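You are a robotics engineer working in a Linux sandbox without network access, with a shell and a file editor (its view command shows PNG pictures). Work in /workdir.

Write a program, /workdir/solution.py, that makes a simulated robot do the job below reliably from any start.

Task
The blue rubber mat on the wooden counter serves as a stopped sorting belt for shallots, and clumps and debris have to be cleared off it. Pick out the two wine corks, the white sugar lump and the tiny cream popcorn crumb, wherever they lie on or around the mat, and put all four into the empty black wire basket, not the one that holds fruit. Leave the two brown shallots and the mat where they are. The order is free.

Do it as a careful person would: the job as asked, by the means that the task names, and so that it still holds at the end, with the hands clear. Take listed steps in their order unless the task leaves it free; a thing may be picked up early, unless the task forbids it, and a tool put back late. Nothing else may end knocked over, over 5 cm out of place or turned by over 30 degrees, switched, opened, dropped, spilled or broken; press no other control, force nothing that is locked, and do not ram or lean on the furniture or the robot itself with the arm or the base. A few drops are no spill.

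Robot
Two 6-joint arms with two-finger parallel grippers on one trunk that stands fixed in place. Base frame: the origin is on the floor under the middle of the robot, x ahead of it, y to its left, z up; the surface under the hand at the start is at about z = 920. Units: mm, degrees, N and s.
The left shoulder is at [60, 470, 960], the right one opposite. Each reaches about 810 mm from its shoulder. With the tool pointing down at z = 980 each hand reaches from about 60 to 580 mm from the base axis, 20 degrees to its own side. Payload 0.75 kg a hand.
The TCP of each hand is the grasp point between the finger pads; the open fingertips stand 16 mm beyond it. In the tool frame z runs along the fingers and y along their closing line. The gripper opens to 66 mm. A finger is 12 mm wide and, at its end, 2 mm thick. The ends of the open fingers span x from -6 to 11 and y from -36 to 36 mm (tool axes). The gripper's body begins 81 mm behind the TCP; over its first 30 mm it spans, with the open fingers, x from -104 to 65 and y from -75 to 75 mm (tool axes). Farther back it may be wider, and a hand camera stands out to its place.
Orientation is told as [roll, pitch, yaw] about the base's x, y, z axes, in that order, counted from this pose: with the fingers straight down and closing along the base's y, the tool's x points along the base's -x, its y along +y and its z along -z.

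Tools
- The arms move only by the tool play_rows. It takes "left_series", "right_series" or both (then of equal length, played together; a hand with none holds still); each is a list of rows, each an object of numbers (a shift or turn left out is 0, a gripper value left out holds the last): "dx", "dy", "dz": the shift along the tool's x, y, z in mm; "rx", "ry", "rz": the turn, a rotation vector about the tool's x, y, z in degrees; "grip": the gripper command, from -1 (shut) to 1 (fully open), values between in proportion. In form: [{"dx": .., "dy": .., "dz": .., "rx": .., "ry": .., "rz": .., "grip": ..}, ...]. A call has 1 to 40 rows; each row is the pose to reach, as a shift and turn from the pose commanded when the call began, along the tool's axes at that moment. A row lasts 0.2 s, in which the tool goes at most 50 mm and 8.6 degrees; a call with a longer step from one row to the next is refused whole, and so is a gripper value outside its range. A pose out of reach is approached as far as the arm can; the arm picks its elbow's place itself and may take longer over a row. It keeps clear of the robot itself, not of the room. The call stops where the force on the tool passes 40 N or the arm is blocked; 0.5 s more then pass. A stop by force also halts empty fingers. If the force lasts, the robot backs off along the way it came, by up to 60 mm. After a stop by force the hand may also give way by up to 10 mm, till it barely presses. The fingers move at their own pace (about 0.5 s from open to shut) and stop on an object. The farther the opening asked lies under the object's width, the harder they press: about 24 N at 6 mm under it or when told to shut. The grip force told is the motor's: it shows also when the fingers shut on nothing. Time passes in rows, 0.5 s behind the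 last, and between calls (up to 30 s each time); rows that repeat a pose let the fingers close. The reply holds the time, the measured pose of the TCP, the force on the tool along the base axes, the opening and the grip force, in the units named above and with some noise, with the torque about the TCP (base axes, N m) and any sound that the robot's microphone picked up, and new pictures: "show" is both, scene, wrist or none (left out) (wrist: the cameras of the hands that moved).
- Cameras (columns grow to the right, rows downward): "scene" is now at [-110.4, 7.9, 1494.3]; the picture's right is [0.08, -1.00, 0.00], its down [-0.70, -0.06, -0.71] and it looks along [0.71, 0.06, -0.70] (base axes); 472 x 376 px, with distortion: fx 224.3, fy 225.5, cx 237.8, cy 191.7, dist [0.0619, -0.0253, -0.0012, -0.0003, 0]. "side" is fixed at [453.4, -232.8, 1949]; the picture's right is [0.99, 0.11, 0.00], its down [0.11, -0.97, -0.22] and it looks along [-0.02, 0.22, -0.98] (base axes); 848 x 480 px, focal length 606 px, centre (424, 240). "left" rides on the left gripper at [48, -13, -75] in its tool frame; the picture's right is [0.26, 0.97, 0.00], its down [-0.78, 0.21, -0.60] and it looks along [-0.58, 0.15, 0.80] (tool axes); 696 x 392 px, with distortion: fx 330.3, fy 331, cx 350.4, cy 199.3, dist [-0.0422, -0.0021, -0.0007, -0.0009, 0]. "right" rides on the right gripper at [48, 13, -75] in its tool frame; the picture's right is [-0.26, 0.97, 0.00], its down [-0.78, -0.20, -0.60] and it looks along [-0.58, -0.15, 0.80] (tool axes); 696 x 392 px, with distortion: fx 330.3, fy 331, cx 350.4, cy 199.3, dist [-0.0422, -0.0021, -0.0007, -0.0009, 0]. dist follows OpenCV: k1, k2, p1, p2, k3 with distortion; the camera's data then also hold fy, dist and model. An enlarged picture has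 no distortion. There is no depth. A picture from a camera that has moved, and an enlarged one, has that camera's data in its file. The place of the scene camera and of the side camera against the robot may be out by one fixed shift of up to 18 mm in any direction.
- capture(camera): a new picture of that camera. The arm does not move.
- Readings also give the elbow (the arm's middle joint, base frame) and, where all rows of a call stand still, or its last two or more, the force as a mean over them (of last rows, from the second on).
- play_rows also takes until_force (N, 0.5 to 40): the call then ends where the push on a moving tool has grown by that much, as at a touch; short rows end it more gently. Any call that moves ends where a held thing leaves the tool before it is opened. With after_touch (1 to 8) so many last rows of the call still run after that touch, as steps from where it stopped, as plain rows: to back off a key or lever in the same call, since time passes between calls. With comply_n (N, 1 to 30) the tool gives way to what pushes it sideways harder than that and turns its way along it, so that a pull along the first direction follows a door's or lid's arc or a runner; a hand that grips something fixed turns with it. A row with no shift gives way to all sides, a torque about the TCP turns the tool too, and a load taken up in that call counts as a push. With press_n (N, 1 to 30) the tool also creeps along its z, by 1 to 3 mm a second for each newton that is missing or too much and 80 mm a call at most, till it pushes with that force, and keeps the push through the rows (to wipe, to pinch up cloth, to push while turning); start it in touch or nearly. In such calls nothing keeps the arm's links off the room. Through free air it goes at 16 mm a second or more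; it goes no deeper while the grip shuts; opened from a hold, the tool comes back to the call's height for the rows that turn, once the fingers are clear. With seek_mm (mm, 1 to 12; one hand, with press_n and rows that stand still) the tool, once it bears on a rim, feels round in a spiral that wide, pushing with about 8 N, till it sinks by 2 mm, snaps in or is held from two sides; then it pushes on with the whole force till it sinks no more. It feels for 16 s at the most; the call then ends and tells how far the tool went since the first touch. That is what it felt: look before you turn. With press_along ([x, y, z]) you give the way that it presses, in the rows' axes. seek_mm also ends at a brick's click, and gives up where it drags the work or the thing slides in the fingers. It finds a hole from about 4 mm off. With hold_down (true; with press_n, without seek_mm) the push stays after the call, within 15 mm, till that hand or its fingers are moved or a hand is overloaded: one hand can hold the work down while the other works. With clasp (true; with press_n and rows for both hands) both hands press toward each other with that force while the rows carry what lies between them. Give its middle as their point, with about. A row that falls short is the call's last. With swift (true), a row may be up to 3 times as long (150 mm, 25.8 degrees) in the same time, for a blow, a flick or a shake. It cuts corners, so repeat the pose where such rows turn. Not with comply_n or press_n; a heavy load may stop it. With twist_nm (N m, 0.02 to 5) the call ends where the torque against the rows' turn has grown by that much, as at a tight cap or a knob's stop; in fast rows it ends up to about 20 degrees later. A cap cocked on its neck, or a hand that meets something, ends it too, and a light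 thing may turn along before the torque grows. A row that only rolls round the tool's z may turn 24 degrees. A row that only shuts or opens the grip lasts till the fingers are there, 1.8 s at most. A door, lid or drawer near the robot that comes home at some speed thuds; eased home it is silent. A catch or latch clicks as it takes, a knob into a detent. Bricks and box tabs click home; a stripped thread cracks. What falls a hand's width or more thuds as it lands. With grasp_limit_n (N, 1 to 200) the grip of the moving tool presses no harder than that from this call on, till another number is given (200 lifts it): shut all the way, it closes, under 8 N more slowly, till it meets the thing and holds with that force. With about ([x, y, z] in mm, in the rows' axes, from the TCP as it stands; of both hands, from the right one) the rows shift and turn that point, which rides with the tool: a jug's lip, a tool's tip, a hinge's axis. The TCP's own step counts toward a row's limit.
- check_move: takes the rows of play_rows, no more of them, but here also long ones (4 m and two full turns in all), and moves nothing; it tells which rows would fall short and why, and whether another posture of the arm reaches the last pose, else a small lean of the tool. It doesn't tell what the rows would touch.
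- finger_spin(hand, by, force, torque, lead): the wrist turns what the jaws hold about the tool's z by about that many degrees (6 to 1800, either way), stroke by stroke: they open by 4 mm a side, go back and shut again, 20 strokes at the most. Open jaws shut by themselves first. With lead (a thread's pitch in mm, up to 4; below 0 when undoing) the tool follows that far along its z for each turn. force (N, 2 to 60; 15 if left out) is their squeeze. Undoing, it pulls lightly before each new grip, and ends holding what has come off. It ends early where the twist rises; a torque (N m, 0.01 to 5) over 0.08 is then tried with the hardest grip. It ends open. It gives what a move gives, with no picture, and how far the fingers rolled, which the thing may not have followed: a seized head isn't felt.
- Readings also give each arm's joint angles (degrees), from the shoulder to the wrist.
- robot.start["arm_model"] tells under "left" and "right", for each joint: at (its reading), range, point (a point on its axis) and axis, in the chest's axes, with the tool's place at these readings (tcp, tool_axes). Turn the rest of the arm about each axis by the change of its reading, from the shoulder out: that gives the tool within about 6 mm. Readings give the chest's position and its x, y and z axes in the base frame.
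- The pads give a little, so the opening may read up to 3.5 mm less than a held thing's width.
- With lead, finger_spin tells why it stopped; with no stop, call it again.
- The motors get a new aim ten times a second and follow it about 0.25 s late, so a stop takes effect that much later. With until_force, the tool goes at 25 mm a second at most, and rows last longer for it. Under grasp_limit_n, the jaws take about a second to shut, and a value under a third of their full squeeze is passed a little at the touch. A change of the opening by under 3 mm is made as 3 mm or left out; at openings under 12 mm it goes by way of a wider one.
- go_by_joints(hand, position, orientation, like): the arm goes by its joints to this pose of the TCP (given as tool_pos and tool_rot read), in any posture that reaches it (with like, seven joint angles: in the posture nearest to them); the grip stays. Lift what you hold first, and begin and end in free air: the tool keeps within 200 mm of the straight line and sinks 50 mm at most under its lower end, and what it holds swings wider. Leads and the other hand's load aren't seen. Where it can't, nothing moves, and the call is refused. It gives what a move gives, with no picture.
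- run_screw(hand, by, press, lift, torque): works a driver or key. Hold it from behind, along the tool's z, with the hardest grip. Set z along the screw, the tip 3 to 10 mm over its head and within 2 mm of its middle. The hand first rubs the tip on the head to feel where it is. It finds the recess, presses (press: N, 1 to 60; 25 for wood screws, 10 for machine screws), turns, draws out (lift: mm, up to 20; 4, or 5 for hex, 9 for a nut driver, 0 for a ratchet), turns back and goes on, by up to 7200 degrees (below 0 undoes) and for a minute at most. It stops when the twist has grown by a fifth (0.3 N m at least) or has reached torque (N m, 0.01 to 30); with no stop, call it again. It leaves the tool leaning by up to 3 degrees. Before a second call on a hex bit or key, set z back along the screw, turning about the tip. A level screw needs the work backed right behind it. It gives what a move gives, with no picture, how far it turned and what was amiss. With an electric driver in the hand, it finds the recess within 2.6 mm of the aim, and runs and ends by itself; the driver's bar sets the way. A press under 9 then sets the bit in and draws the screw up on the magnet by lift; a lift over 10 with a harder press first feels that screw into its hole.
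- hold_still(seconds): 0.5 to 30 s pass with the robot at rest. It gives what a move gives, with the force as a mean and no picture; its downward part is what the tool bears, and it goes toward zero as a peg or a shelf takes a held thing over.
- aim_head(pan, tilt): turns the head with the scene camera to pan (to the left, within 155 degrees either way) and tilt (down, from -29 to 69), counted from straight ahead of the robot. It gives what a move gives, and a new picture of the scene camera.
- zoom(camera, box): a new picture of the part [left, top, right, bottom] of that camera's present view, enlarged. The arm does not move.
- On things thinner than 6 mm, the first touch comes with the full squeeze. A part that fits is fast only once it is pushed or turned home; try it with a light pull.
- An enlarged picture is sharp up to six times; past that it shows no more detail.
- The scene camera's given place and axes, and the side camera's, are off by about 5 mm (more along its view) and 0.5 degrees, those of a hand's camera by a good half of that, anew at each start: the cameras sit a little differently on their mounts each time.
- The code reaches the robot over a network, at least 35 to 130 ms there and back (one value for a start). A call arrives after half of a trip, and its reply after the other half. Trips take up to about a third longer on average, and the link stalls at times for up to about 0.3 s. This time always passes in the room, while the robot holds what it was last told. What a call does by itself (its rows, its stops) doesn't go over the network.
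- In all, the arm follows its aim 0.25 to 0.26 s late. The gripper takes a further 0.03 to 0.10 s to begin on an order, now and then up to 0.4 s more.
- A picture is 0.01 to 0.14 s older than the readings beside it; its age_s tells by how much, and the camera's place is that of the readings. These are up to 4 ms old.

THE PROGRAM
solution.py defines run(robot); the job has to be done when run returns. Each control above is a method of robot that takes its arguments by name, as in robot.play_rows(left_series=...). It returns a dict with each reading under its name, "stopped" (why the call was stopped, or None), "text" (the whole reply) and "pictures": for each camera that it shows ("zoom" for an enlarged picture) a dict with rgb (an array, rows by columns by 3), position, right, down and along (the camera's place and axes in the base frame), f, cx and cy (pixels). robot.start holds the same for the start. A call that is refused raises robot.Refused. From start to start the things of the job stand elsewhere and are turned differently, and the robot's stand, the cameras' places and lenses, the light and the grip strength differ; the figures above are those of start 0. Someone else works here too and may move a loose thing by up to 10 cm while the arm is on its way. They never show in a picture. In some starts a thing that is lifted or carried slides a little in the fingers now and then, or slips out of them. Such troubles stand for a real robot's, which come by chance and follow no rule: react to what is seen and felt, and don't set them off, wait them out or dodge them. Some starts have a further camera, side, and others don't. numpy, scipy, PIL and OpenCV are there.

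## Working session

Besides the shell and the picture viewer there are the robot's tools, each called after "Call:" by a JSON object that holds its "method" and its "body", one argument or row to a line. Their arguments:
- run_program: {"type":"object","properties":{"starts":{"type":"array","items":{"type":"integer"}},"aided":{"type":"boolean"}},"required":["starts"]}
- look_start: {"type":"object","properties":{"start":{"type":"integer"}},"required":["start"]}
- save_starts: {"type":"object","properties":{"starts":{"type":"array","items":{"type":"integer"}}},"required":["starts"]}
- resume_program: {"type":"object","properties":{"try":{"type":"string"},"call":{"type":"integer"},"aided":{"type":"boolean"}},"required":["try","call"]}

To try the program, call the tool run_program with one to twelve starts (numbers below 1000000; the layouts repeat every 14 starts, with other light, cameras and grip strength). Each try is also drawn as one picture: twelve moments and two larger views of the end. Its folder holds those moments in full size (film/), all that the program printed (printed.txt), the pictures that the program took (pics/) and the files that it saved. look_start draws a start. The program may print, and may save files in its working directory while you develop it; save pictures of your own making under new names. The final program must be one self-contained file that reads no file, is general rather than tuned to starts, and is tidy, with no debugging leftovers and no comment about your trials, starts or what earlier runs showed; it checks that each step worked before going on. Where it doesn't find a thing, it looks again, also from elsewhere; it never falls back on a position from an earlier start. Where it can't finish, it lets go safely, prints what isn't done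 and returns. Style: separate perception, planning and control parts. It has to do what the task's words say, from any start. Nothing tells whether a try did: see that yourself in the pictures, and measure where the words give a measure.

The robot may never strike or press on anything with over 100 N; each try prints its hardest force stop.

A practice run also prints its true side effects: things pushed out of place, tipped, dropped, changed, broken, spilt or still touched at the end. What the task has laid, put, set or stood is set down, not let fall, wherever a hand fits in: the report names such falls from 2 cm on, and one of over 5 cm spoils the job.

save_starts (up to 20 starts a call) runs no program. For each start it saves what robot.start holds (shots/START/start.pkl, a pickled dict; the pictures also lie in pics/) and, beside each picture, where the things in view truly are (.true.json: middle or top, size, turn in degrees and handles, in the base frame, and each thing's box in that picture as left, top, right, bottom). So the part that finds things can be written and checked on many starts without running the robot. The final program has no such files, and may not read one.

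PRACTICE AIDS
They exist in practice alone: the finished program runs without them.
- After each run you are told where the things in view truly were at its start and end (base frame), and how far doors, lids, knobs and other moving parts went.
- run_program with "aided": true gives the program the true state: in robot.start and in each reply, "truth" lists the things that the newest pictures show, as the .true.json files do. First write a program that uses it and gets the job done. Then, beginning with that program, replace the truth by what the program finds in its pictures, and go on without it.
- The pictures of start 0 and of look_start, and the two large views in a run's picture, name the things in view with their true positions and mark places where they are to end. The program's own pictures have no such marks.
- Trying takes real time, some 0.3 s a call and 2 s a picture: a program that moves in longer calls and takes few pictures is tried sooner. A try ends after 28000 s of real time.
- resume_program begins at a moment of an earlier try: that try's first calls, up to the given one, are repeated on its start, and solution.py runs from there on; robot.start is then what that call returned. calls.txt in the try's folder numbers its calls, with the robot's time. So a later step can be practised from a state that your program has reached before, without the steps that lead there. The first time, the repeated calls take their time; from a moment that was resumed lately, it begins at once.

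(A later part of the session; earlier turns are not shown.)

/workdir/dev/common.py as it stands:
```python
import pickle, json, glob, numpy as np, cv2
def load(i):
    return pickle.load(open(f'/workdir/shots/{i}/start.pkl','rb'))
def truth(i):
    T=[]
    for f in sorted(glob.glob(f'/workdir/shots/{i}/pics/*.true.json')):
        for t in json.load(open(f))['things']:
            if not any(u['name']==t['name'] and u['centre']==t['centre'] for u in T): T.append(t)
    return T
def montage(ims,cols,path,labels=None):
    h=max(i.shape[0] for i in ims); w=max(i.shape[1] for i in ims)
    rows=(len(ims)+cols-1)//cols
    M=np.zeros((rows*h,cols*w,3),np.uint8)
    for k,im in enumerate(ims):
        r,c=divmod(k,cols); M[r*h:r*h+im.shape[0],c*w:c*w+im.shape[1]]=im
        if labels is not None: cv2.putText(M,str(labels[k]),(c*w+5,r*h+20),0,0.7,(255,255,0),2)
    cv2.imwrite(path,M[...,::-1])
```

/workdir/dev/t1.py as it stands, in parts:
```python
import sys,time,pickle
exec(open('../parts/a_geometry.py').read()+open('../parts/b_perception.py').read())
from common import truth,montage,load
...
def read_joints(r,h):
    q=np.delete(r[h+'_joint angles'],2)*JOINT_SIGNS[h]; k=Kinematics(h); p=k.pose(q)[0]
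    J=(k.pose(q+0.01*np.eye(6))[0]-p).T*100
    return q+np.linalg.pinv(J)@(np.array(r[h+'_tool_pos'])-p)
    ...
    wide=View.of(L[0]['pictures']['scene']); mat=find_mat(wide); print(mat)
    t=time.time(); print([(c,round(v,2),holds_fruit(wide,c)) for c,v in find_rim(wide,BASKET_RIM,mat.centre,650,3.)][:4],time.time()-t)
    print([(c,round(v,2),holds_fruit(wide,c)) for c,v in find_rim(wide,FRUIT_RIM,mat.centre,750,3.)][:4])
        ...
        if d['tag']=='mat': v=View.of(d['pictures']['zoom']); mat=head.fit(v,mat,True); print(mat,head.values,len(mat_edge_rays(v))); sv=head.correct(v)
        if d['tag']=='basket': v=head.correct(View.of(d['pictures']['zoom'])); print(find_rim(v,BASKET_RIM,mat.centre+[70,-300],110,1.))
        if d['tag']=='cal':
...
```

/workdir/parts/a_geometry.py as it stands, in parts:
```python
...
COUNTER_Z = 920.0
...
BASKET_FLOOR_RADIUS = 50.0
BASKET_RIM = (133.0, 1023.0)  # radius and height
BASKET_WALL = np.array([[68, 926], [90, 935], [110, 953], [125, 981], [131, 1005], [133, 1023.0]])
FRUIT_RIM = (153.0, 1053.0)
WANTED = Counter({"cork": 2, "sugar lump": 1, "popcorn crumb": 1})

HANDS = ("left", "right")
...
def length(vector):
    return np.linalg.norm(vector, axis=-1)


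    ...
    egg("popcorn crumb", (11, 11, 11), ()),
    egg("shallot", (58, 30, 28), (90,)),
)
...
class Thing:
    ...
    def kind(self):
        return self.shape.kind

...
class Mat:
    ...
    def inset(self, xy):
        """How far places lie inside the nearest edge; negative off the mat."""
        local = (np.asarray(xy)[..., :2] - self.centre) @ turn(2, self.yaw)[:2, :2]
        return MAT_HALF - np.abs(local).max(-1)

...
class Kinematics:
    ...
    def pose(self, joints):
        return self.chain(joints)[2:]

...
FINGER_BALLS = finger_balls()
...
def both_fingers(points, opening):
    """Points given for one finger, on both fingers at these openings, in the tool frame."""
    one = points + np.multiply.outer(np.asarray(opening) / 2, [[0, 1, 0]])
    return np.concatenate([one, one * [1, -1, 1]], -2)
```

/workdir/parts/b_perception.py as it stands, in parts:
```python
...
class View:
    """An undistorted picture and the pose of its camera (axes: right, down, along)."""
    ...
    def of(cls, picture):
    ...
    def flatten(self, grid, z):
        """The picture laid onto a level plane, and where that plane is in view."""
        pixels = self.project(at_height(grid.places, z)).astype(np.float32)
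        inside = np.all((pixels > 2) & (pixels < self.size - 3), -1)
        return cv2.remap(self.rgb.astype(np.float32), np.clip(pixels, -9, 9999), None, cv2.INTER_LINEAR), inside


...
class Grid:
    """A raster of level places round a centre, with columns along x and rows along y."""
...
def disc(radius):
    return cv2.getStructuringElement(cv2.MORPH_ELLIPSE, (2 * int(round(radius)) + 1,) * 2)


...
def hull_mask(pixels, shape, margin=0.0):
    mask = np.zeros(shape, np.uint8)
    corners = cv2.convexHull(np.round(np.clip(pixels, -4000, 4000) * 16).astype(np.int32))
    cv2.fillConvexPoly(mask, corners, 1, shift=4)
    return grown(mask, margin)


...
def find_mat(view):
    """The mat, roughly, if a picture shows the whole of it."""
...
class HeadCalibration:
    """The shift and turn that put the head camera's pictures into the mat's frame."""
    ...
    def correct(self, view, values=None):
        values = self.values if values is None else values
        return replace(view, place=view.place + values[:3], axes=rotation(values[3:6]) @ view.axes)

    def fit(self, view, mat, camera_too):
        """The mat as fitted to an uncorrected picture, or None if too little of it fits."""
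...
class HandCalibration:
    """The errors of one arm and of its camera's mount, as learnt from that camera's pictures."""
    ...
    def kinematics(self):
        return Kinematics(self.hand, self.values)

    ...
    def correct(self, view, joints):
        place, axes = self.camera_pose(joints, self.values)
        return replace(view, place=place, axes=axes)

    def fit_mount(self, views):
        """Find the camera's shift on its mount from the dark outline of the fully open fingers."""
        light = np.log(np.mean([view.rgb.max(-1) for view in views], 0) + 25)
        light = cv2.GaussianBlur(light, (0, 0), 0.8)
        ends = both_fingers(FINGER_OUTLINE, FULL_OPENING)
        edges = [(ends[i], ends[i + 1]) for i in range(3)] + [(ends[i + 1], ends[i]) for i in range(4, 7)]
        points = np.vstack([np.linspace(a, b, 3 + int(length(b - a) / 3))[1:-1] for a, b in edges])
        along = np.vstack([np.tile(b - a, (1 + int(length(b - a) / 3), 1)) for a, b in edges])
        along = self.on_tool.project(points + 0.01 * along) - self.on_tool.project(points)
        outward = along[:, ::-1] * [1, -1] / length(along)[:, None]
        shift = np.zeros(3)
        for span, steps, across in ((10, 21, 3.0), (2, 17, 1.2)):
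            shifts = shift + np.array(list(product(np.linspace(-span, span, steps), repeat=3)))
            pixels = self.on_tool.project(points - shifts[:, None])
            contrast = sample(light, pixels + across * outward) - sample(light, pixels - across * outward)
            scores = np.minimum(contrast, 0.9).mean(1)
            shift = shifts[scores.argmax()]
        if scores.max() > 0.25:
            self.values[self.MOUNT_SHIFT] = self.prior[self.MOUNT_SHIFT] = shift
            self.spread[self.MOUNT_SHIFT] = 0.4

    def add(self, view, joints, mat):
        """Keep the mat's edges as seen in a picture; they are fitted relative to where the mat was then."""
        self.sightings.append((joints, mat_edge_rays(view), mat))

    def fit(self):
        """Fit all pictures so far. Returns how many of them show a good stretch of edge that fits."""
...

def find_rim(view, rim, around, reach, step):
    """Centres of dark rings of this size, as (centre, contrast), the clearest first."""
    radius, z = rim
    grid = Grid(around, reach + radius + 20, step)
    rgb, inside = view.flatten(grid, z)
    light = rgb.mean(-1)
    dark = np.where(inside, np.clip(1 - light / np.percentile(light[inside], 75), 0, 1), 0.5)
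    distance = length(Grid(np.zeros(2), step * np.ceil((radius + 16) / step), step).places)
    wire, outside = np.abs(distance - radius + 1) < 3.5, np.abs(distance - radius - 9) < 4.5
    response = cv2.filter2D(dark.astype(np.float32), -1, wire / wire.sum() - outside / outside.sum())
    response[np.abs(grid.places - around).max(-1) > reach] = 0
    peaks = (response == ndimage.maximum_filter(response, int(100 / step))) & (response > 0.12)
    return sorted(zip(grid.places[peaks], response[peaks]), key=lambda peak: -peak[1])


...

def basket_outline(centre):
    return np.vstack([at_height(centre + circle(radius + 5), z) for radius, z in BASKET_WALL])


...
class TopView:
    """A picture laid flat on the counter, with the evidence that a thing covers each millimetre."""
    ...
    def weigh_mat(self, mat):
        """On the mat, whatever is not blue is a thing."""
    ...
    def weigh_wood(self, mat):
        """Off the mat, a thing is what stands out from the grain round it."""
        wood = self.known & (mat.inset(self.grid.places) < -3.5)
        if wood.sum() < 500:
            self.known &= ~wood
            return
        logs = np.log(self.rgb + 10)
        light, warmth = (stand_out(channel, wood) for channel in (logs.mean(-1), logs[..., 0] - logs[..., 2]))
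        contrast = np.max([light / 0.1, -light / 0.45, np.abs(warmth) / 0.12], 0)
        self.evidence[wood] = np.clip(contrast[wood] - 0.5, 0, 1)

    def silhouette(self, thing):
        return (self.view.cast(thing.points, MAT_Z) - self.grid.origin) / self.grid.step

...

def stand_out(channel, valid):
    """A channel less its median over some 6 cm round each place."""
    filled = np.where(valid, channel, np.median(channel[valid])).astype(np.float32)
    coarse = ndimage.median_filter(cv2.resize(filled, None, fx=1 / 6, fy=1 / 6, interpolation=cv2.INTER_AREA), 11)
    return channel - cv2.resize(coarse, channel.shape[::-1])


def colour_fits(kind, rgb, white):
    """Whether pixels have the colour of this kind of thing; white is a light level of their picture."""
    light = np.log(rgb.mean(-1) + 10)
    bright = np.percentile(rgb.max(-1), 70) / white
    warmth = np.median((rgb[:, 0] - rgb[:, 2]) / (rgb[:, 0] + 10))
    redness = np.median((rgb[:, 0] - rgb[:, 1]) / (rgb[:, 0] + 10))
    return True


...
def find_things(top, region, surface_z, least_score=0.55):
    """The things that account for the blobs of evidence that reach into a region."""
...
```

View /workdir/view/a.png

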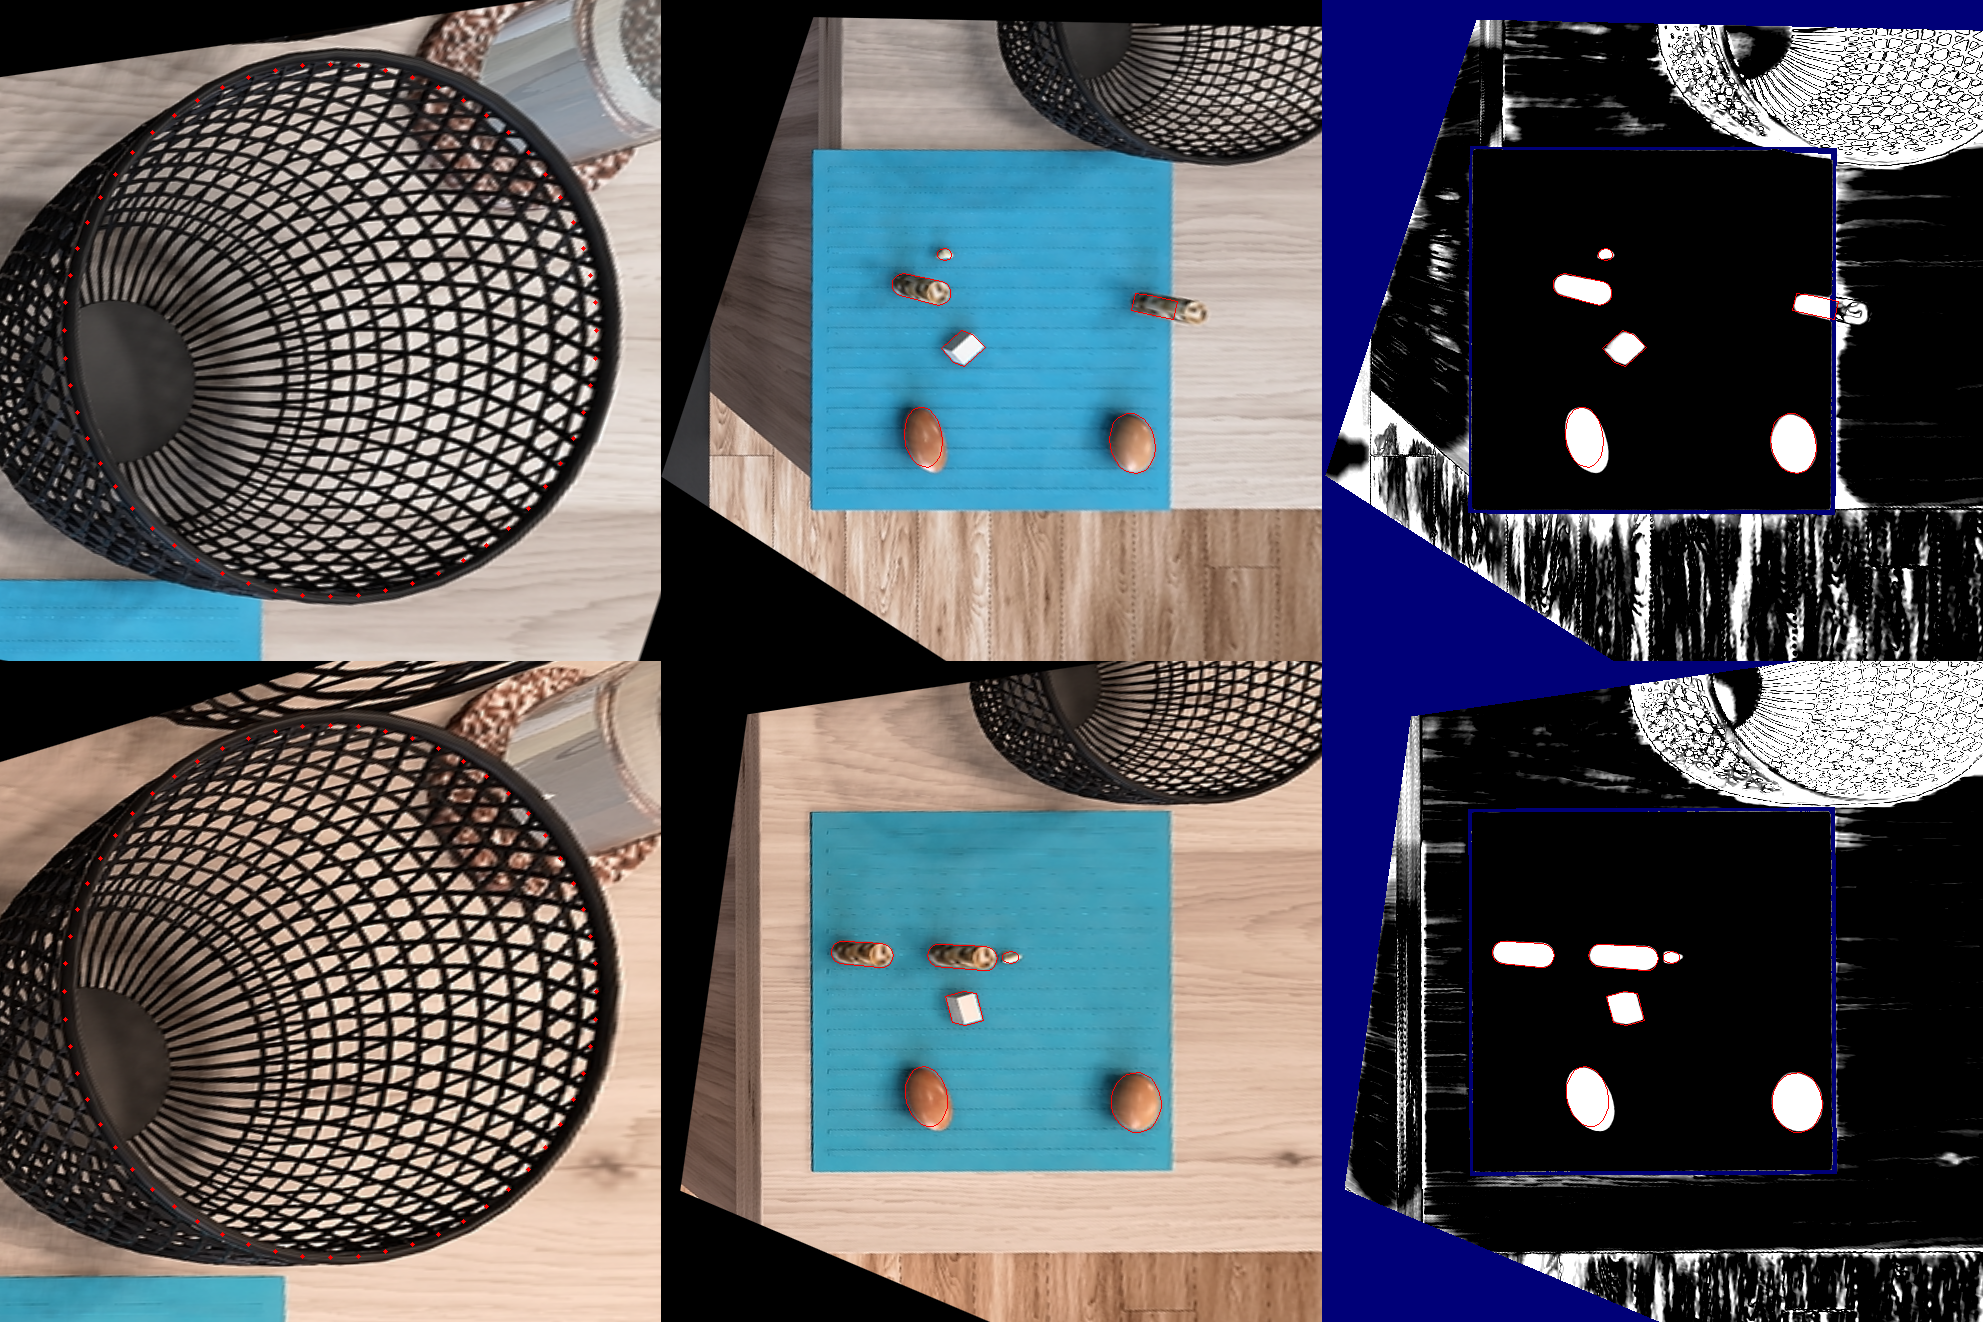

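```bash
cd /workdir/parts; python3 - <<'E'
import re
a=open('a_geometry.py').read()
a=a.replace('''BASKET_RIM = (133.0, 1023.0)  # radius and height
BASKET_WALL = np.array([[68, 926], [90, 935], [110, 953], [125, 981], [131, 1005], [133, 1023.0]])
FRUIT_RIM = (153.0, 1053.0)
''','''BASKET_WALL = np.array([[68, 926], [90, 935], [110, 953], [125, 981], [131, 1005], [134, 1027.0]])  # radius, z
RIM_RADIUS, RIM_Z = BASKET_WALL[-1]
FRUIT_BASKET_RADIUS, FRUIT_BASKET_TOP = 175.0, 1058.0
''').replace('(58, 30, 28)','(60, 32, 29)')
open('a_geometry.py','w').write(a)
b=open('b_perception.py').read()
i=b.index('def find_rim'); j=b.index('def basket_outline')
b=b[:i]+'''def find_rims(view, around, reach, step):
    """Centres of dark rings of the wire basket's size, as (centre, contrast), the clearest first."""
    grid = Grid(around, reach + RIM_RADIUS + 20, step)
    rgb, inside = view.flatten(grid, RIM_Z)
    light = rgb.mean(-1)
    dark = np.where(inside, np.clip(1 - light / np.percentile(light[inside], 75), 0, 1), 0.5)
    beyond = length(Grid(np.zeros(2), step * np.ceil((RIM_RADIUS + 16) / step), step).places) - RIM_RADIUS
    wire, outside = np.abs(beyond) < 4, np.abs(beyond - 8.5) < 4
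    response = cv2.filter2D(dark.astype(np.float32), -1, wire / wire.sum() - outside / outside.sum())
    response[np.abs(grid.places - around).max(-1) > reach] = 0
    peaks = (response == ndimage.maximum_filter(response, int(100 / step))) & (response > 0.1)
    return sorted(zip(grid.places[peaks], response[peaks]), key=lambda peak: -peak[1])


def find_fruit(view, around):
    """The middle of the largest heap of vivid red, orange or yellow near a place, if there is one."""
    grid = Grid(around, 800, 4.0)
    rgb, _ = view.flatten(grid, COUNTER_Z + 55)
    vivid = (rgb[..., 0] - rgb[..., 2] > np.maximum(70, 0.62 * rgb[..., 0])).astype(np.uint8)
    count, labels, stats, _ = cv2.connectedComponentsWithStats(cv2.morphologyEx(vivid, cv2.MORPH_CLOSE, disc(4)))
    areas = stats[1:count, cv2.CC_STAT_AREA] * grid.step ** 2
    return grid.places[labels == 1 + areas.argmax()].mean(0) if areas.max(initial=0) > 6000 else None


'''+b[j:]
i=b.index('def stand_out'); j=b.index('def colour_fits')
b=b[:i]+'''def stand_out(channel, valid):
    """A channel less the median of its valid values over some 7 cm round each place."""
    coarse = np.pad(np.where(valid, channel, np.inf)[3::6, 3::6], 6, constant_values=np.inf)
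    ranked = np.sort(np.lib.stride_tricks.sliding_window_view(coarse, (13, 13)).reshape(len(coarse) - 12, -1, 169))
    median = np.take_along_axis(ranked, np.isfinite(ranked).sum(-1, keepdims=True) // 2, -1)[..., 0]
    return channel - cv2.resize(np.nan_to_num(median, posinf=0), channel.shape[::-1])


'''+b[j:]
b=b.replace("outward = along[:, ::-1] * [1, -1] / length(along)[:, None]\n        shift","outward = along[:, ::-1] * [-1, 1] / length(along)[:, None]\n        shift")
b=b.replace("self.evidence[wood] = np.clip(contrast[wood] - 0.5, 0, 1)","evidence = np.where(wood, np.clip(contrast - 0.5, 0, 1), self.evidence * self.known).astype(np.float32)\n        self.evidence[wood] = cv2.morphologyEx(evidence, cv2.MORPH_CLOSE, disc(3))[wood]")
open('b_perception.py','w').write(b)
E
cd ../dev; sed -i 's/print(\[(c,round(v,2),holds_fruit(wide,c)) for c,v in find_rim(wide,BASKET_RIM,mat.centre,650,3.)\]\[:4\],time.time()-t)/print(find_rims(wide,mat.centre,650,3.)[:3],find_fruit(wide,mat.centre))/; /FRUIT_RIM/d; s/find_rim(v,BASKET_RIM,/find_rims(v,/; /T=truth(s)/d' t1.py; python3 t1.py
cat > t3.py <<'E'
from t1 import *
MAT=[(420,175),(500,203),(625,125),(579,175),(431,175),(542,275),(532,75),(462,175),(595,225),(550,92),(456,125),(460,175),(500,194),(550,229)]
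BAS=[(508,-125),(560,-102),(695,-166),(600,-108),(403,-115),(602,-30),(559,-213),(509,-112),(655,-80),(610,-213),(516,-180),(520,-130),(560,-111),(534,-59)]
if __name__=='__main__':
  for i in range(20):
    s=load(i); v=View.of(s['pictures']['scene']); mat=find_mat(v)
    m=np.array(MAT[i%14]); 
    if mat is None: print(i,'no mat'); mat=Mat(m*1.,0)
    f=find_fruit(v,mat.centre)
    print(i,mat.centre-m,[(c-BAS[i%14],round(float(x),2)) for c,x in find_rims(v,mat.centre,650,3.)[:3]],None if f is None else f-m-[110,-610],end=' ')
    for h in HANDS:
        w=View.of(s['pictures'][h]); c=HandCalibration(h,w,read_joints(s,h)); c.fit_mount([w]); print(c.prior[11:14],end=' ')
    print()
E
python3 t3.py
```

```text
Mat(centre=array([416.49, 187.62]), yaw=0.14302770793437958)
[(array([ 512.49, -118.38]), np.float32(0.2684218)), (array([ 479.49, -400.38]), np.float32(0.11852554))] [ 522.18 -430.85]
Mat(centre=array([411.17, 181.02]), yaw=np.float64(0.17385393531197518)) [ 0.05  0.07 -9.35 -0.13 -0.1   0.  ] 82
[(array([ 499.17, -118.98]), np.float32(0.45080605))]
popcorn crumb True [-51.75 -76.73] 0 0.82
cork True [-88.2 -45.7] 0 0.92
cork True [151.11 -27.44] 0 0.81
sugar lump True [-33.57  16.  ] 138 0.89
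shallot True [-78.26 102.  ] 81 0.79
shallot True [123.33 105.9 ] 90 0.9
1.3110125064849854
left 38 38 [-0.25  2.25  6.5 ] [  0.93  -0.23   0.64  -2.59  -1.34  -2.03 -10.96   7.56   2.87  -0.09  -0.06  -0.07   2.26   6.37  -0.09   0.06  -0.04] 1.4s [0. 0. 0. 0. 0. 0.]
left 7 7 [-0.25  2.25  6.75] [  0.83  -0.54   0.88  -2.32  -1.5   -2.1  -11.32   7.17   4.02  -0.04   0.26  -0.12   2.19   6.72  -0.04   0.07  -0.01] 0.5s [-1.39 -0.09  0.15 -1.34 -0.45 -0.08]
left 6 6 [-0.25  2.25  6.75] [  0.83  -0.01   0.19  -2.56  -0.99  -2.14 -10.69   8.11   1.97  -0.16  -0.09  -0.07   2.26   6.8   -0.06   0.05  -0.05] 0.4s [ 1.   -0.95  0.14  0.75 -0.86 -0.18]
right 38 38 [-0.75 -1.75  0.25] [  0.61   0.28  -0.42  -1.35  -2.15  -0.59 -16.69   4.29   2.28  -0.06   0.    -0.94  -1.38  -0.61   0.12   0.05  -0.2 ] 1.4s [0. 0. 0. 0. 0. 0.]
right 7 7 [-0.75 -1.75  0.  ] [  0.6    0.55  -0.67  -1.32  -1.99  -0.76 -16.88   4.03   3.5    0.05   0.04  -0.68  -1.55  -0.22   0.13  -0.    -0.09] 0.4s [0.05 0.14 0.56 0.34 0.15 0.32]
right 6 6 [-0.75 -1.75  0.25] [  0.47   0.34  -0.51  -1.24  -2.09  -0.78 -17.     4.43   3.34  -0.14  -0.15  -0.87  -1.56   0.04   0.01   0.08  -0.11] 0.4s [ 0.99 -0.32  0.95  0.7  -0.64  1.7 ]
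Mat(centre=array([545.97,  98.08]), yaw=-0.3065032958984375)
[(array([ 605.97, -210.92]), np.float32(0.21945778))] [ 639.67 -510.38]
Mat(centre=array([537.72,  92.19]), yaw=np.float64(-0.20986454729202114)) [ 0.08  0.06 -2.   -0.28  0.08  0.  ] 133
[(array([ 594.72, -212.81]), np.float32(0.38375562))]
cork True [-148.89  -38.98] 0 0.95
cork True [-52.67 -36.09] 0 0.94
popcorn crumb True [ 12.62 -34.42] 0 0.84
sugar lump True [-33.62  15.84] 75 0.92
shallot True [-77.01 103.27] 78 0.81
shallot True [124.59 106.2 ] 96 0.93
1.1430766582489014
left 38 38 [-4.    1.5   3.25] [  0.56   0.17  -0.03  -2.23  -0.41   3.53 -12.54   4.11   2.12  -0.19  -0.06  -3.9    1.68   2.97   0.41  -0.    -0.05] 1.2s [0. 0. 0. 0. 0. 0.]
left 7 7 [-4.    1.5   3.25] [  0.41   0.05   0.26  -2.16  -0.83   3.31 -12.91   5.35   4.88  -0.1    0.18  -3.98   1.41   3.03   0.3    0.03   0.07] 0.3s [-1.57  0.43  0.5  -0.94 -0.5  -0.12]
left 6 6 [-4.    1.5   3.25] [  0.5   -0.    -0.25  -2.2   -0.25   3.45 -12.67   4.51   1.34  -0.08   0.13  -4.02   1.59   3.24   0.34  -0.04  -0.  ] 0.3s [ 0.05 -0.42 -0.1  -0.49 -0.14 -0.17]
right 38 38 [ 0.   -3.5   0.25] [  0.52   0.31  -0.23  -2.54  -0.04   1.36 -16.33   4.41   0.71  -0.16  -0.26  -0.18  -3.1    0.01   0.12   0.14  -0.2 ] 1.3s [0. 0. 0. 0. 0. 0.]
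right 7 7 [-0.25 -3.5   0.75] [  0.56   0.34  -0.3   -2.58   0.05   1.33 -16.21   4.37   0.99  -0.12  -0.26  -0.17  -3.17   0.65   0.1    0.1   -0.13] 0.4s [-0.13  0.18  0.48 -0.01  0.27  0.32]
right 6 6 [ 0.  -3.5  0. ] [  0.55   0.3   -0.15  -2.64  -0.24   1.22 -17.19   4.51   0.95  -0.11  -0.12  -0.09  -3.42   0.03   0.15   0.17  -0.04] 0.3s [-0.85  0.39 -0.38 -0.77  0.33 -0.93]
0 [-3.51 12.62] [(array([4.49, 6.62]), 0.27), (array([ -28.51, -275.38]), 0.12)] [-7.82  4.15] [-0.25  2.5   6.75] [-0.5  -1.75 -0.5 ] 
1 [11.44  2.6 ] [(array([17.44, -4.4 ]), 0.24), (array([218.44, 574.6 ]), 0.11), (array([   2.44, -283.4 ]), 0.11)] [ 1.23 -6.2 ] [ 1.    1.25 -0.75] [ 1.   -1.25 -1.  ] 
2 [ 6.16 -0.25] [(array([ 5.16, -0.25]), 0.3), (array([-27.84, 836.75]), 0.11), (array([ -27.84, -285.25]), 0.1)] [-5.98  4.99] [ 1.25 -0.5  -2.  ] [-3.75 -2.5  -0.75] 
3 [ -6.1  -12.84] [(array([ -9.1 , -17.84]), 0.23), (array([  17.9 , -314.84]), 0.11)] [-25.96 -13.36] [ 1.75  0.75 -0.5 ] [ 1.25  2.75 -1.75] 
4 [ 9.41 -3.33] [(array([10.41, -7.33]), 0.29), (array([  85.41, -295.33]), 0.13), (array([-442.59,  409.67]), 0.11)] [ 2.93 -6.51] [4. 2. 0.] [-2.25  2.    2.25] 
5 [-19.23  -4.32] [(array([-19.23,  -2.32]), 0.31), (array([ -31.23, -284.32]), 0.12), (array([ 25.77, 618.68]), 0.11)] [-26.89   2.49] [-3.5   3.25  3.5 ] [ 2.25  1.5  -5.5 ] 
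6 [-4.1  -4.59] [(array([-4.1 , -7.59]), 0.3), (array([ 61.9 , 850.41]), 0.12), (array([  10.9 , -289.59]), 0.1)] [-15.97  -4.01] [-2.5   1.    4.75] [-3.    0.25  3.  ] 
7 [5.07 1.17] [(array([6.07, 3.17]), 0.34), (array([144.07, 672.17]), 0.13), (array([   9.07, -287.83]), 0.12)] [-0.5  9. ] [-1.5  3.   0.5] [ 4.    1.   -3.25] 
8 [ -7.32 -11.06] [(array([-10.32, -15.06]), 0.18), (array([-703.32,  377.94]), 0.1)] [-20.08 -16.87] [ 1.25 -0.5  -2.5 ] [-1.25  1.5   3.25] 
9 [-4.03  6.08] [(array([-4.03,  2.08]), 0.22)] [-20.33   7.62] [-4.    1.5   3.25] [-0.25 -3.5   0.75] 
10 [17.56 10.38] [(array([20.56,  6.38]), 0.22)] [ 7.93 13.92] [ 1.75  0.   -2.  ] [-2.    1.   -1.25] 
11 [ -4.84 -12.66] [(array([-10.84, -10.66]), 0.28), (array([ 82.16, 658.34]), 0.11), (array([217.16, 508.34]), 0.1)] [-22.49  -2.15] [1.   0.25 1.  ] [ 2.25  1.75 -4.25] 
12 [16.31 -8.06] [(array([16.31, -9.06]), 0.22), (array([-235.69,  812.94]), 0.12), (array([112.31, 395.94]), 0.11)] [ 6.69 -7.42] [ 1.5   0.25 -1.5 ] [ 1.   -0.25  0.5 ] 
13 [ 5.25 -5.56] [(array([ 12.25, -11.56]), 0.25), (array([  66.25, -302.56]), 0.15), (array([429.25, 903.44]), 0.13)] [ -1.54 -10.5 ] [-2.5  -0.75  2.75] [-0.75 -0.75  0.25] 
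14 [-2.41  2.79] [(array([ 2.59, -0.21]), 0.27), (array([ -39.41, -279.21]), 0.11), (array([-558.41,  419.79]), 0.11)] [-7.17 -6.06] [ 5.25 -0.5  -2.5 ] [ 1.    0.75 -0.75] 
15 [1.48 0.22] [(array([ 4.48, -0.78]), 0.23), (array([-211.52,  785.22]), 0.12), (array([277.48, 398.22]), 0.11)] [-0.32 -4.33] [-3.   -1.5   1.75] [-0.75 -0.75 -0.75] 
16 [12.67  8.87] [(array([11.67, 11.87]), 0.27)] [ 2.66 20.48] [-1.5   1.5  -1.25] [-1.5   1.25  2.25] 
17 [8.75 8.44] [(array([11.75,  3.44]), 0.21), (array([  29.75, -293.56]), 0.1)] [-7.55  7.2 ] [0.5  0.5  0.75] [-1.   -2.75  2.  ] 
18 [  1.58 -14.77] [(array([  2.58, -15.77]), 0.31), (array([494.58, 923.23]), 0.13), (array([-48.42, 839.23]), 0.11)] [ -2.69 -11.99] [-4.25  0.    4.5 ] [-1.   0.   1.5] 
19 [6.37 4.43] [(array([3.37, 3.43]), 0.25), (array([-83.63, 507.43]), 0.1)] [-5.42  4.7 ] [ 0.25 -0.25  0.75] [ 3.25  1.5  -2.5 ] 
```

```bash
cd /workdir/dev; export OMP_NUM_THREADS=1 OPENBLAS_NUM_THREADS=1; cat > t4.py <<'E'
from t1 import *
from collections import defaultdict
ST=defaultdict(list)
def stats(top,th):
    m=hull_mask(top.silhouette(th),top.known.shape); k=m&top.known&(top.evidence>.9)
    k=ndimage.binary_erosion(k)
    if k.sum()<.5*m.sum() or k.sum()<20: return
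    rgb=top.rgb[k]; light=np.log(rgb.mean(-1)+10)
    ST[th.kind].append([np.percentile(rgb.max(-1),70)/top.white,np.percentile(rgb.min(-1),70)/top.white,np.median((rgb[:,0]-rgb[:,2])/(rgb[:,0]+10)),np.median((rgb[:,0]-rgb[:,1])/(rgb[:,0]+10)),light.std()])
def fingers(c,q,w=66.):
    p,R=c.kinematics.pose(q); b=FINGER_BALLS
    pts=np.vstack([b[:-3,:3]+b[:-3,3:]*1.25*d for d in np.vstack([np.eye(3),-np.eye(3)])])
    return [p+f@R.T for f in np.split(both_fingers(pts,w),2)]
for s in (0,9):
    L=pickle.load(open(f'../runs/004_start{s}/log.pkl','rb'))
    wide=View.of(L[0]['pictures']['scene']); mat=find_mat(wide); head=HeadCalibration(); S={h:[] for h in HANDS}
    for d in L:
        if 'left_tool_pos' in d: last=d
        if d['tag']=='mat': v=View.of(d['pictures']['zoom']); mat=head.fit(v,mat,True); sv=head.correct(v)
        if d['tag']=='basket': bas=find_rims(head.correct(View.of(d['pictures']['zoom'])),mat.centre+[70,-300],110,1.)[0][0]
        if d['tag']=='cal':
            h,p=list(d['pictures'].items())[0]; S[h].append((View.of(p),read_joints(last,h)))
    top=TopView(sv,Grid(mat.centre,330)); top.weigh_mat(mat); top.weigh_wood(mat)
    things=find_things(top,mat.inset(top.grid.places)>0,mat.surface_z); out=[]
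    for h in HANDS:
        c=HandCalibration(h,View.of(L[0]['pictures'][h]),read_joints(L[0],h)); c.fit_mount([v for v,q in S[h]])
        for v,q in S[h]: c.add(v,q,mat)
        c.fit()
        for n,(v,q) in enumerate(S[h]):
            top=TopView(c.correct(v,q),Grid(mat.centre,330),fingers(c,q)+[basket_outline(bas)]); top.weigh_mat(mat); top.weigh_wood(mat)
            for th in things: stats(top,th)
            if n%6==0:
                f=find_things(top,mat.inset(top.grid.places)>0,mat.surface_z)
                print(s,h,n,[(t.kind[:4]+'' if t.shape.usual else t.kind[:4]+'*',min((round(float(length(t.foot-u.foot)),1),u.kind[:2]) for u in things),round(t.score,2)) for t in f])
                a=top.rgb.astype(np.uint8); a[~top.known]//=2; a[~top.known,2]+=100
                for th in f: cv2.polylines(a,[cv2.convexHull(top.silhouette(th).round().astype(np.int32))],True,(255,0,0))
                out.append(a[80:-80,80:-80])
    montage(out[:12],4,f'../view/{"a" if s==0 else "b"}.png')
for k,v in ST.items(): print(k,len(v),'\n',np.percentile(v,[0,5,50,95,100],axis=0))
E
python3 t4.py
```

```text
0 left 0 [('popc', (0.6, 'po'), 0.83), ('cork', (0.0, 'co'), 0.9), ('shal', (1.0, 'sh'), 0.8)]
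0 left 6 [('cork', (2.0, 'co'), 0.91), ('popc', (2.1, 'po'), 0.78), ('suga', (1.7, 'su'), 0.94), ('shal', (2.9, 'sh'), 0.85)]
0 left 12 [('popc', (0.9, 'po'), 0.84), ('cork', (1.5, 'co'), 0.87), ('suga', (1.5, 'co'), 0.71), ('suga', (1.2, 'su'), 0.93), ('shal', (0.7, 'sh'), 0.87)]
0 left 18 [('suga', (1.9, 'su'), 0.93), ('shal', (2.0, 'sh'), 0.88), ('shal', (0.8, 'sh'), 0.91)]
0 left 24 [('suga', (2.4, 'su'), 0.94), ('shal', (1.2, 'sh'), 0.9), ('shal', (1.3, 'sh'), 0.84)]
0 left 30 [('popc', (1.9, 'po'), 0.85), ('suga*', (2.4, 'co'), 0.72), ('suga', (3.0, 'co'), 0.73), ('suga', (1.4, 'su'), 0.93), ('shal', (2.5, 'sh'), 0.91), ('shal', (0.5, 'sh'), 0.9)]
0 left 36 [('popc', (0.8, 'po'), 0.71), ('cork', (1.0, 'co'), 0.84), ('suga', (1.3, 'su'), 0.93)]
0 right 0 [('popc', (0.6, 'po'), 0.85), ('cork', (1.3, 'co'), 0.91), ('suga', (1.1, 'su'), 0.88), ('shal', (3.2, 'sh'), 0.72), ('shal', (1.7, 'sh'), 0.88)]
0 right 6 [('suga', (7.3, 'co'), 0.59), ('popc', (1.0, 'po'), 0.85), ('cork', (0.9, 'co'), 0.92), ('suga', (0.8, 'su'), 0.87), ('shal', (4.7, 'sh'), 0.71), ('cork*', (4.1, 'sh'), 0.58)]
0 right 12 [('popc', (0.8, 'po'), 0.78), ('suga', (7.5, 'co'), 0.7)]
0 right 18 [('popc', (0.5, 'po'), 0.88), ('cork', (2.0, 'co'), 0.93), ('cork', (2.6, 'co'), 0.84), ('suga', (1.9, 'su'), 0.88), ('shal', (6.1, 'sh'), 0.66), ('suga', (47.0, 'sh'), 0.57)]
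0 right 24 [('popc', (0.7, 'po'), 0.79), ('suga', (9.8, 'co'), 0.72), ('shal', (1.3, 'sh'), 0.84)]
0 right 30 [('cork', (2.0, 'co'), 0.91), ('suga', (7.4, 'co'), 0.83), ('suga', (1.4, 'su'), 0.9), ('shal', (1.3, 'sh'), 0.9)]
0 right 36 [('popc', (0.2, 'po'), 0.86), ('cork', (1.4, 'co'), 0.93), ('suga', (0.6, 'su'), 0.88), ('shal', (5.0, 'sh'), 0.71), ('shal', (0.7, 'sh'), 0.89)]
9 left 0 [('cork', (1.2, 'co'), 0.93), ('popc', (0.8, 'po'), 0.82), ('suga', (1.5, 'su'), 0.9), ('shal', (1.2, 'sh'), 0.95), ('shal', (0.7, 'sh'), 0.92)]
9 left 6 [('cork', (1.3, 'co'), 0.74), ('cork', (1.1, 'co'), 0.93), ('popc', (0.3, 'po'), 0.84), ('suga', (1.7, 'su'), 0.92), ('shal', (1.3, 'sh'), 0.95)]
9 left 12 [('popc', (1.4, 'po'), 0.8), ('suga', (1.8, 'su'), 0.93), ('shal', (0.8, 'sh'), 0.94), ('shal', (0.8, 'sh'), 0.91)]
9 left 18 [('cork', (2.2, 'co'), 0.96), ('cork', (3.1, 'co'), 0.92), ('popc', (1.1, 'po'), 0.81), ('suga', (3.1, 'su'), 0.93)]
9 left 24 [('cork', (1.1, 'co'), 0.95), ('cork', (1.3, 'co'), 0.95), ('popc', (1.3, 'po'), 0.83), ('suga', (1.4, 'su'), 0.82), ('shal', (0.9, 'sh'), 0.94)]
9 left 30 [('cork', (1.2, 'co'), 0.94), ('cork', (1.3, 'co'), 0.92), ('popc', (0.1, 'po'), 0.83), ('suga', (1.9, 'su'), 0.9), ('suga', (13.6, 'sh'), 0.75), ('shal', (1.1, 'sh'), 0.8)]
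9 left 36 [('shal', (1.3, 'sh'), 0.93), ('shal', (0.6, 'sh'), 0.92)]
9 right 0 [('cork', (1.1, 'co'), 0.77), ('suga', (2.2, 'su'), 0.84), ('popc', (0.8, 'po'), 0.8), ('shal', (3.0, 'sh'), 0.86)]
9 right 6 [('cork', (2.2, 'co'), 0.93), ('cork', (2.9, 'co'), 0.74), ('popc', (15.3, 'su'), 0.57), ('shal', (5.8, 'sh'), 0.71), ('shal', (1.7, 'sh'), 0.72)]
9 right 12 [('cork', (2.4, 'co'), 0.74), ('popc', (16.7, 'su'), 0.59), ('popc', (1.6, 'po'), 0.8), ('cork*', (6.6, 'sh'), 0.68), ('shal', (1.9, 'sh'), 0.84)]
9 right 18 [('suga*', (5.8, 'co'), 0.59), ('cork', (1.1, 'co'), 0.82), ('suga', (0.9, 'su'), 0.68), ('popc', (1.3, 'po'), 0.79), ('shal', (1.8, 'sh'), 0.89)]
9 right 24 [('cork', (1.1, 'co'), 0.94), ('cork', (0.7, 'co'), 0.83), ('suga', (1.3, 'su'), 0.91), ('popc', (0.8, 'po'), 0.82), ('shal', (1.4, 'sh'), 0.87)]
9 right 30 [('cork', (0.8, 'co'), 0.94), ('cork', (0.4, 'co'), 0.93), ('popc', (1.0, 'po'), 0.82), ('suga', (0.9, 'su'), 0.91), ('shal', (3.6, 'sh'), 0.73), ('shal', (1.7, 'sh'), 0.89)]
9 right 36 [('cork', (0.2, 'co'), 0.93), ('cork', (0.8, 'co'), 0.92), ('popc', (0.3, 'po'), 0.8), ('suga', (0.8, 'su'), 0.9), ('shal', (4.5, 'sh'), 0.74), ('shal', (0.6, 'sh'), 0.86)]
popcorn crumb 97 
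 [[ 0.75  0.65 -0.04 -0.03  0.01]
 [ 0.81  0.68 -0.01 -0.02  0.04]
 [ 1.04  0.9   0.12  0.01  0.17]
 [ 1.14  1.07  0.17  0.03  0.26]
 [ 1.2   1.17  0.18  0.08  0.3 ]]
cork 142 
 [[0.5  0.36 0.15 0.05 0.16]
 [0.72 0.52 0.17 0.07 0.18]
 [0.88 0.62 0.24 0.1  0.38]
 [0.99 0.77 0.3  0.14 0.43]
 [1.03 0.82 0.31 0.14 0.44]]
shallot 180 
 [[0.85 0.44 0.3  0.18 0.15]
 [0.91 0.47 0.31 0.19 0.19]
 [1.   0.61 0.38 0.23 0.29]
 [1.06 0.7  0.49 0.32 0.38]
 [1.08 0.73 0.5  0.34 0.39]]
sugar lump 113 
 [[ 1.01  0.97 -0.08 -0.03  0.01]
 [ 1.07  1.04 -0.07 -0.03  0.03]
 [ 1.16  1.13 -0.   -0.    0.21]
 [ 1.26  1.24  0.04  0.01  0.35]
 [ 1.31  1.29  0.21  0.1   0.39]]
```

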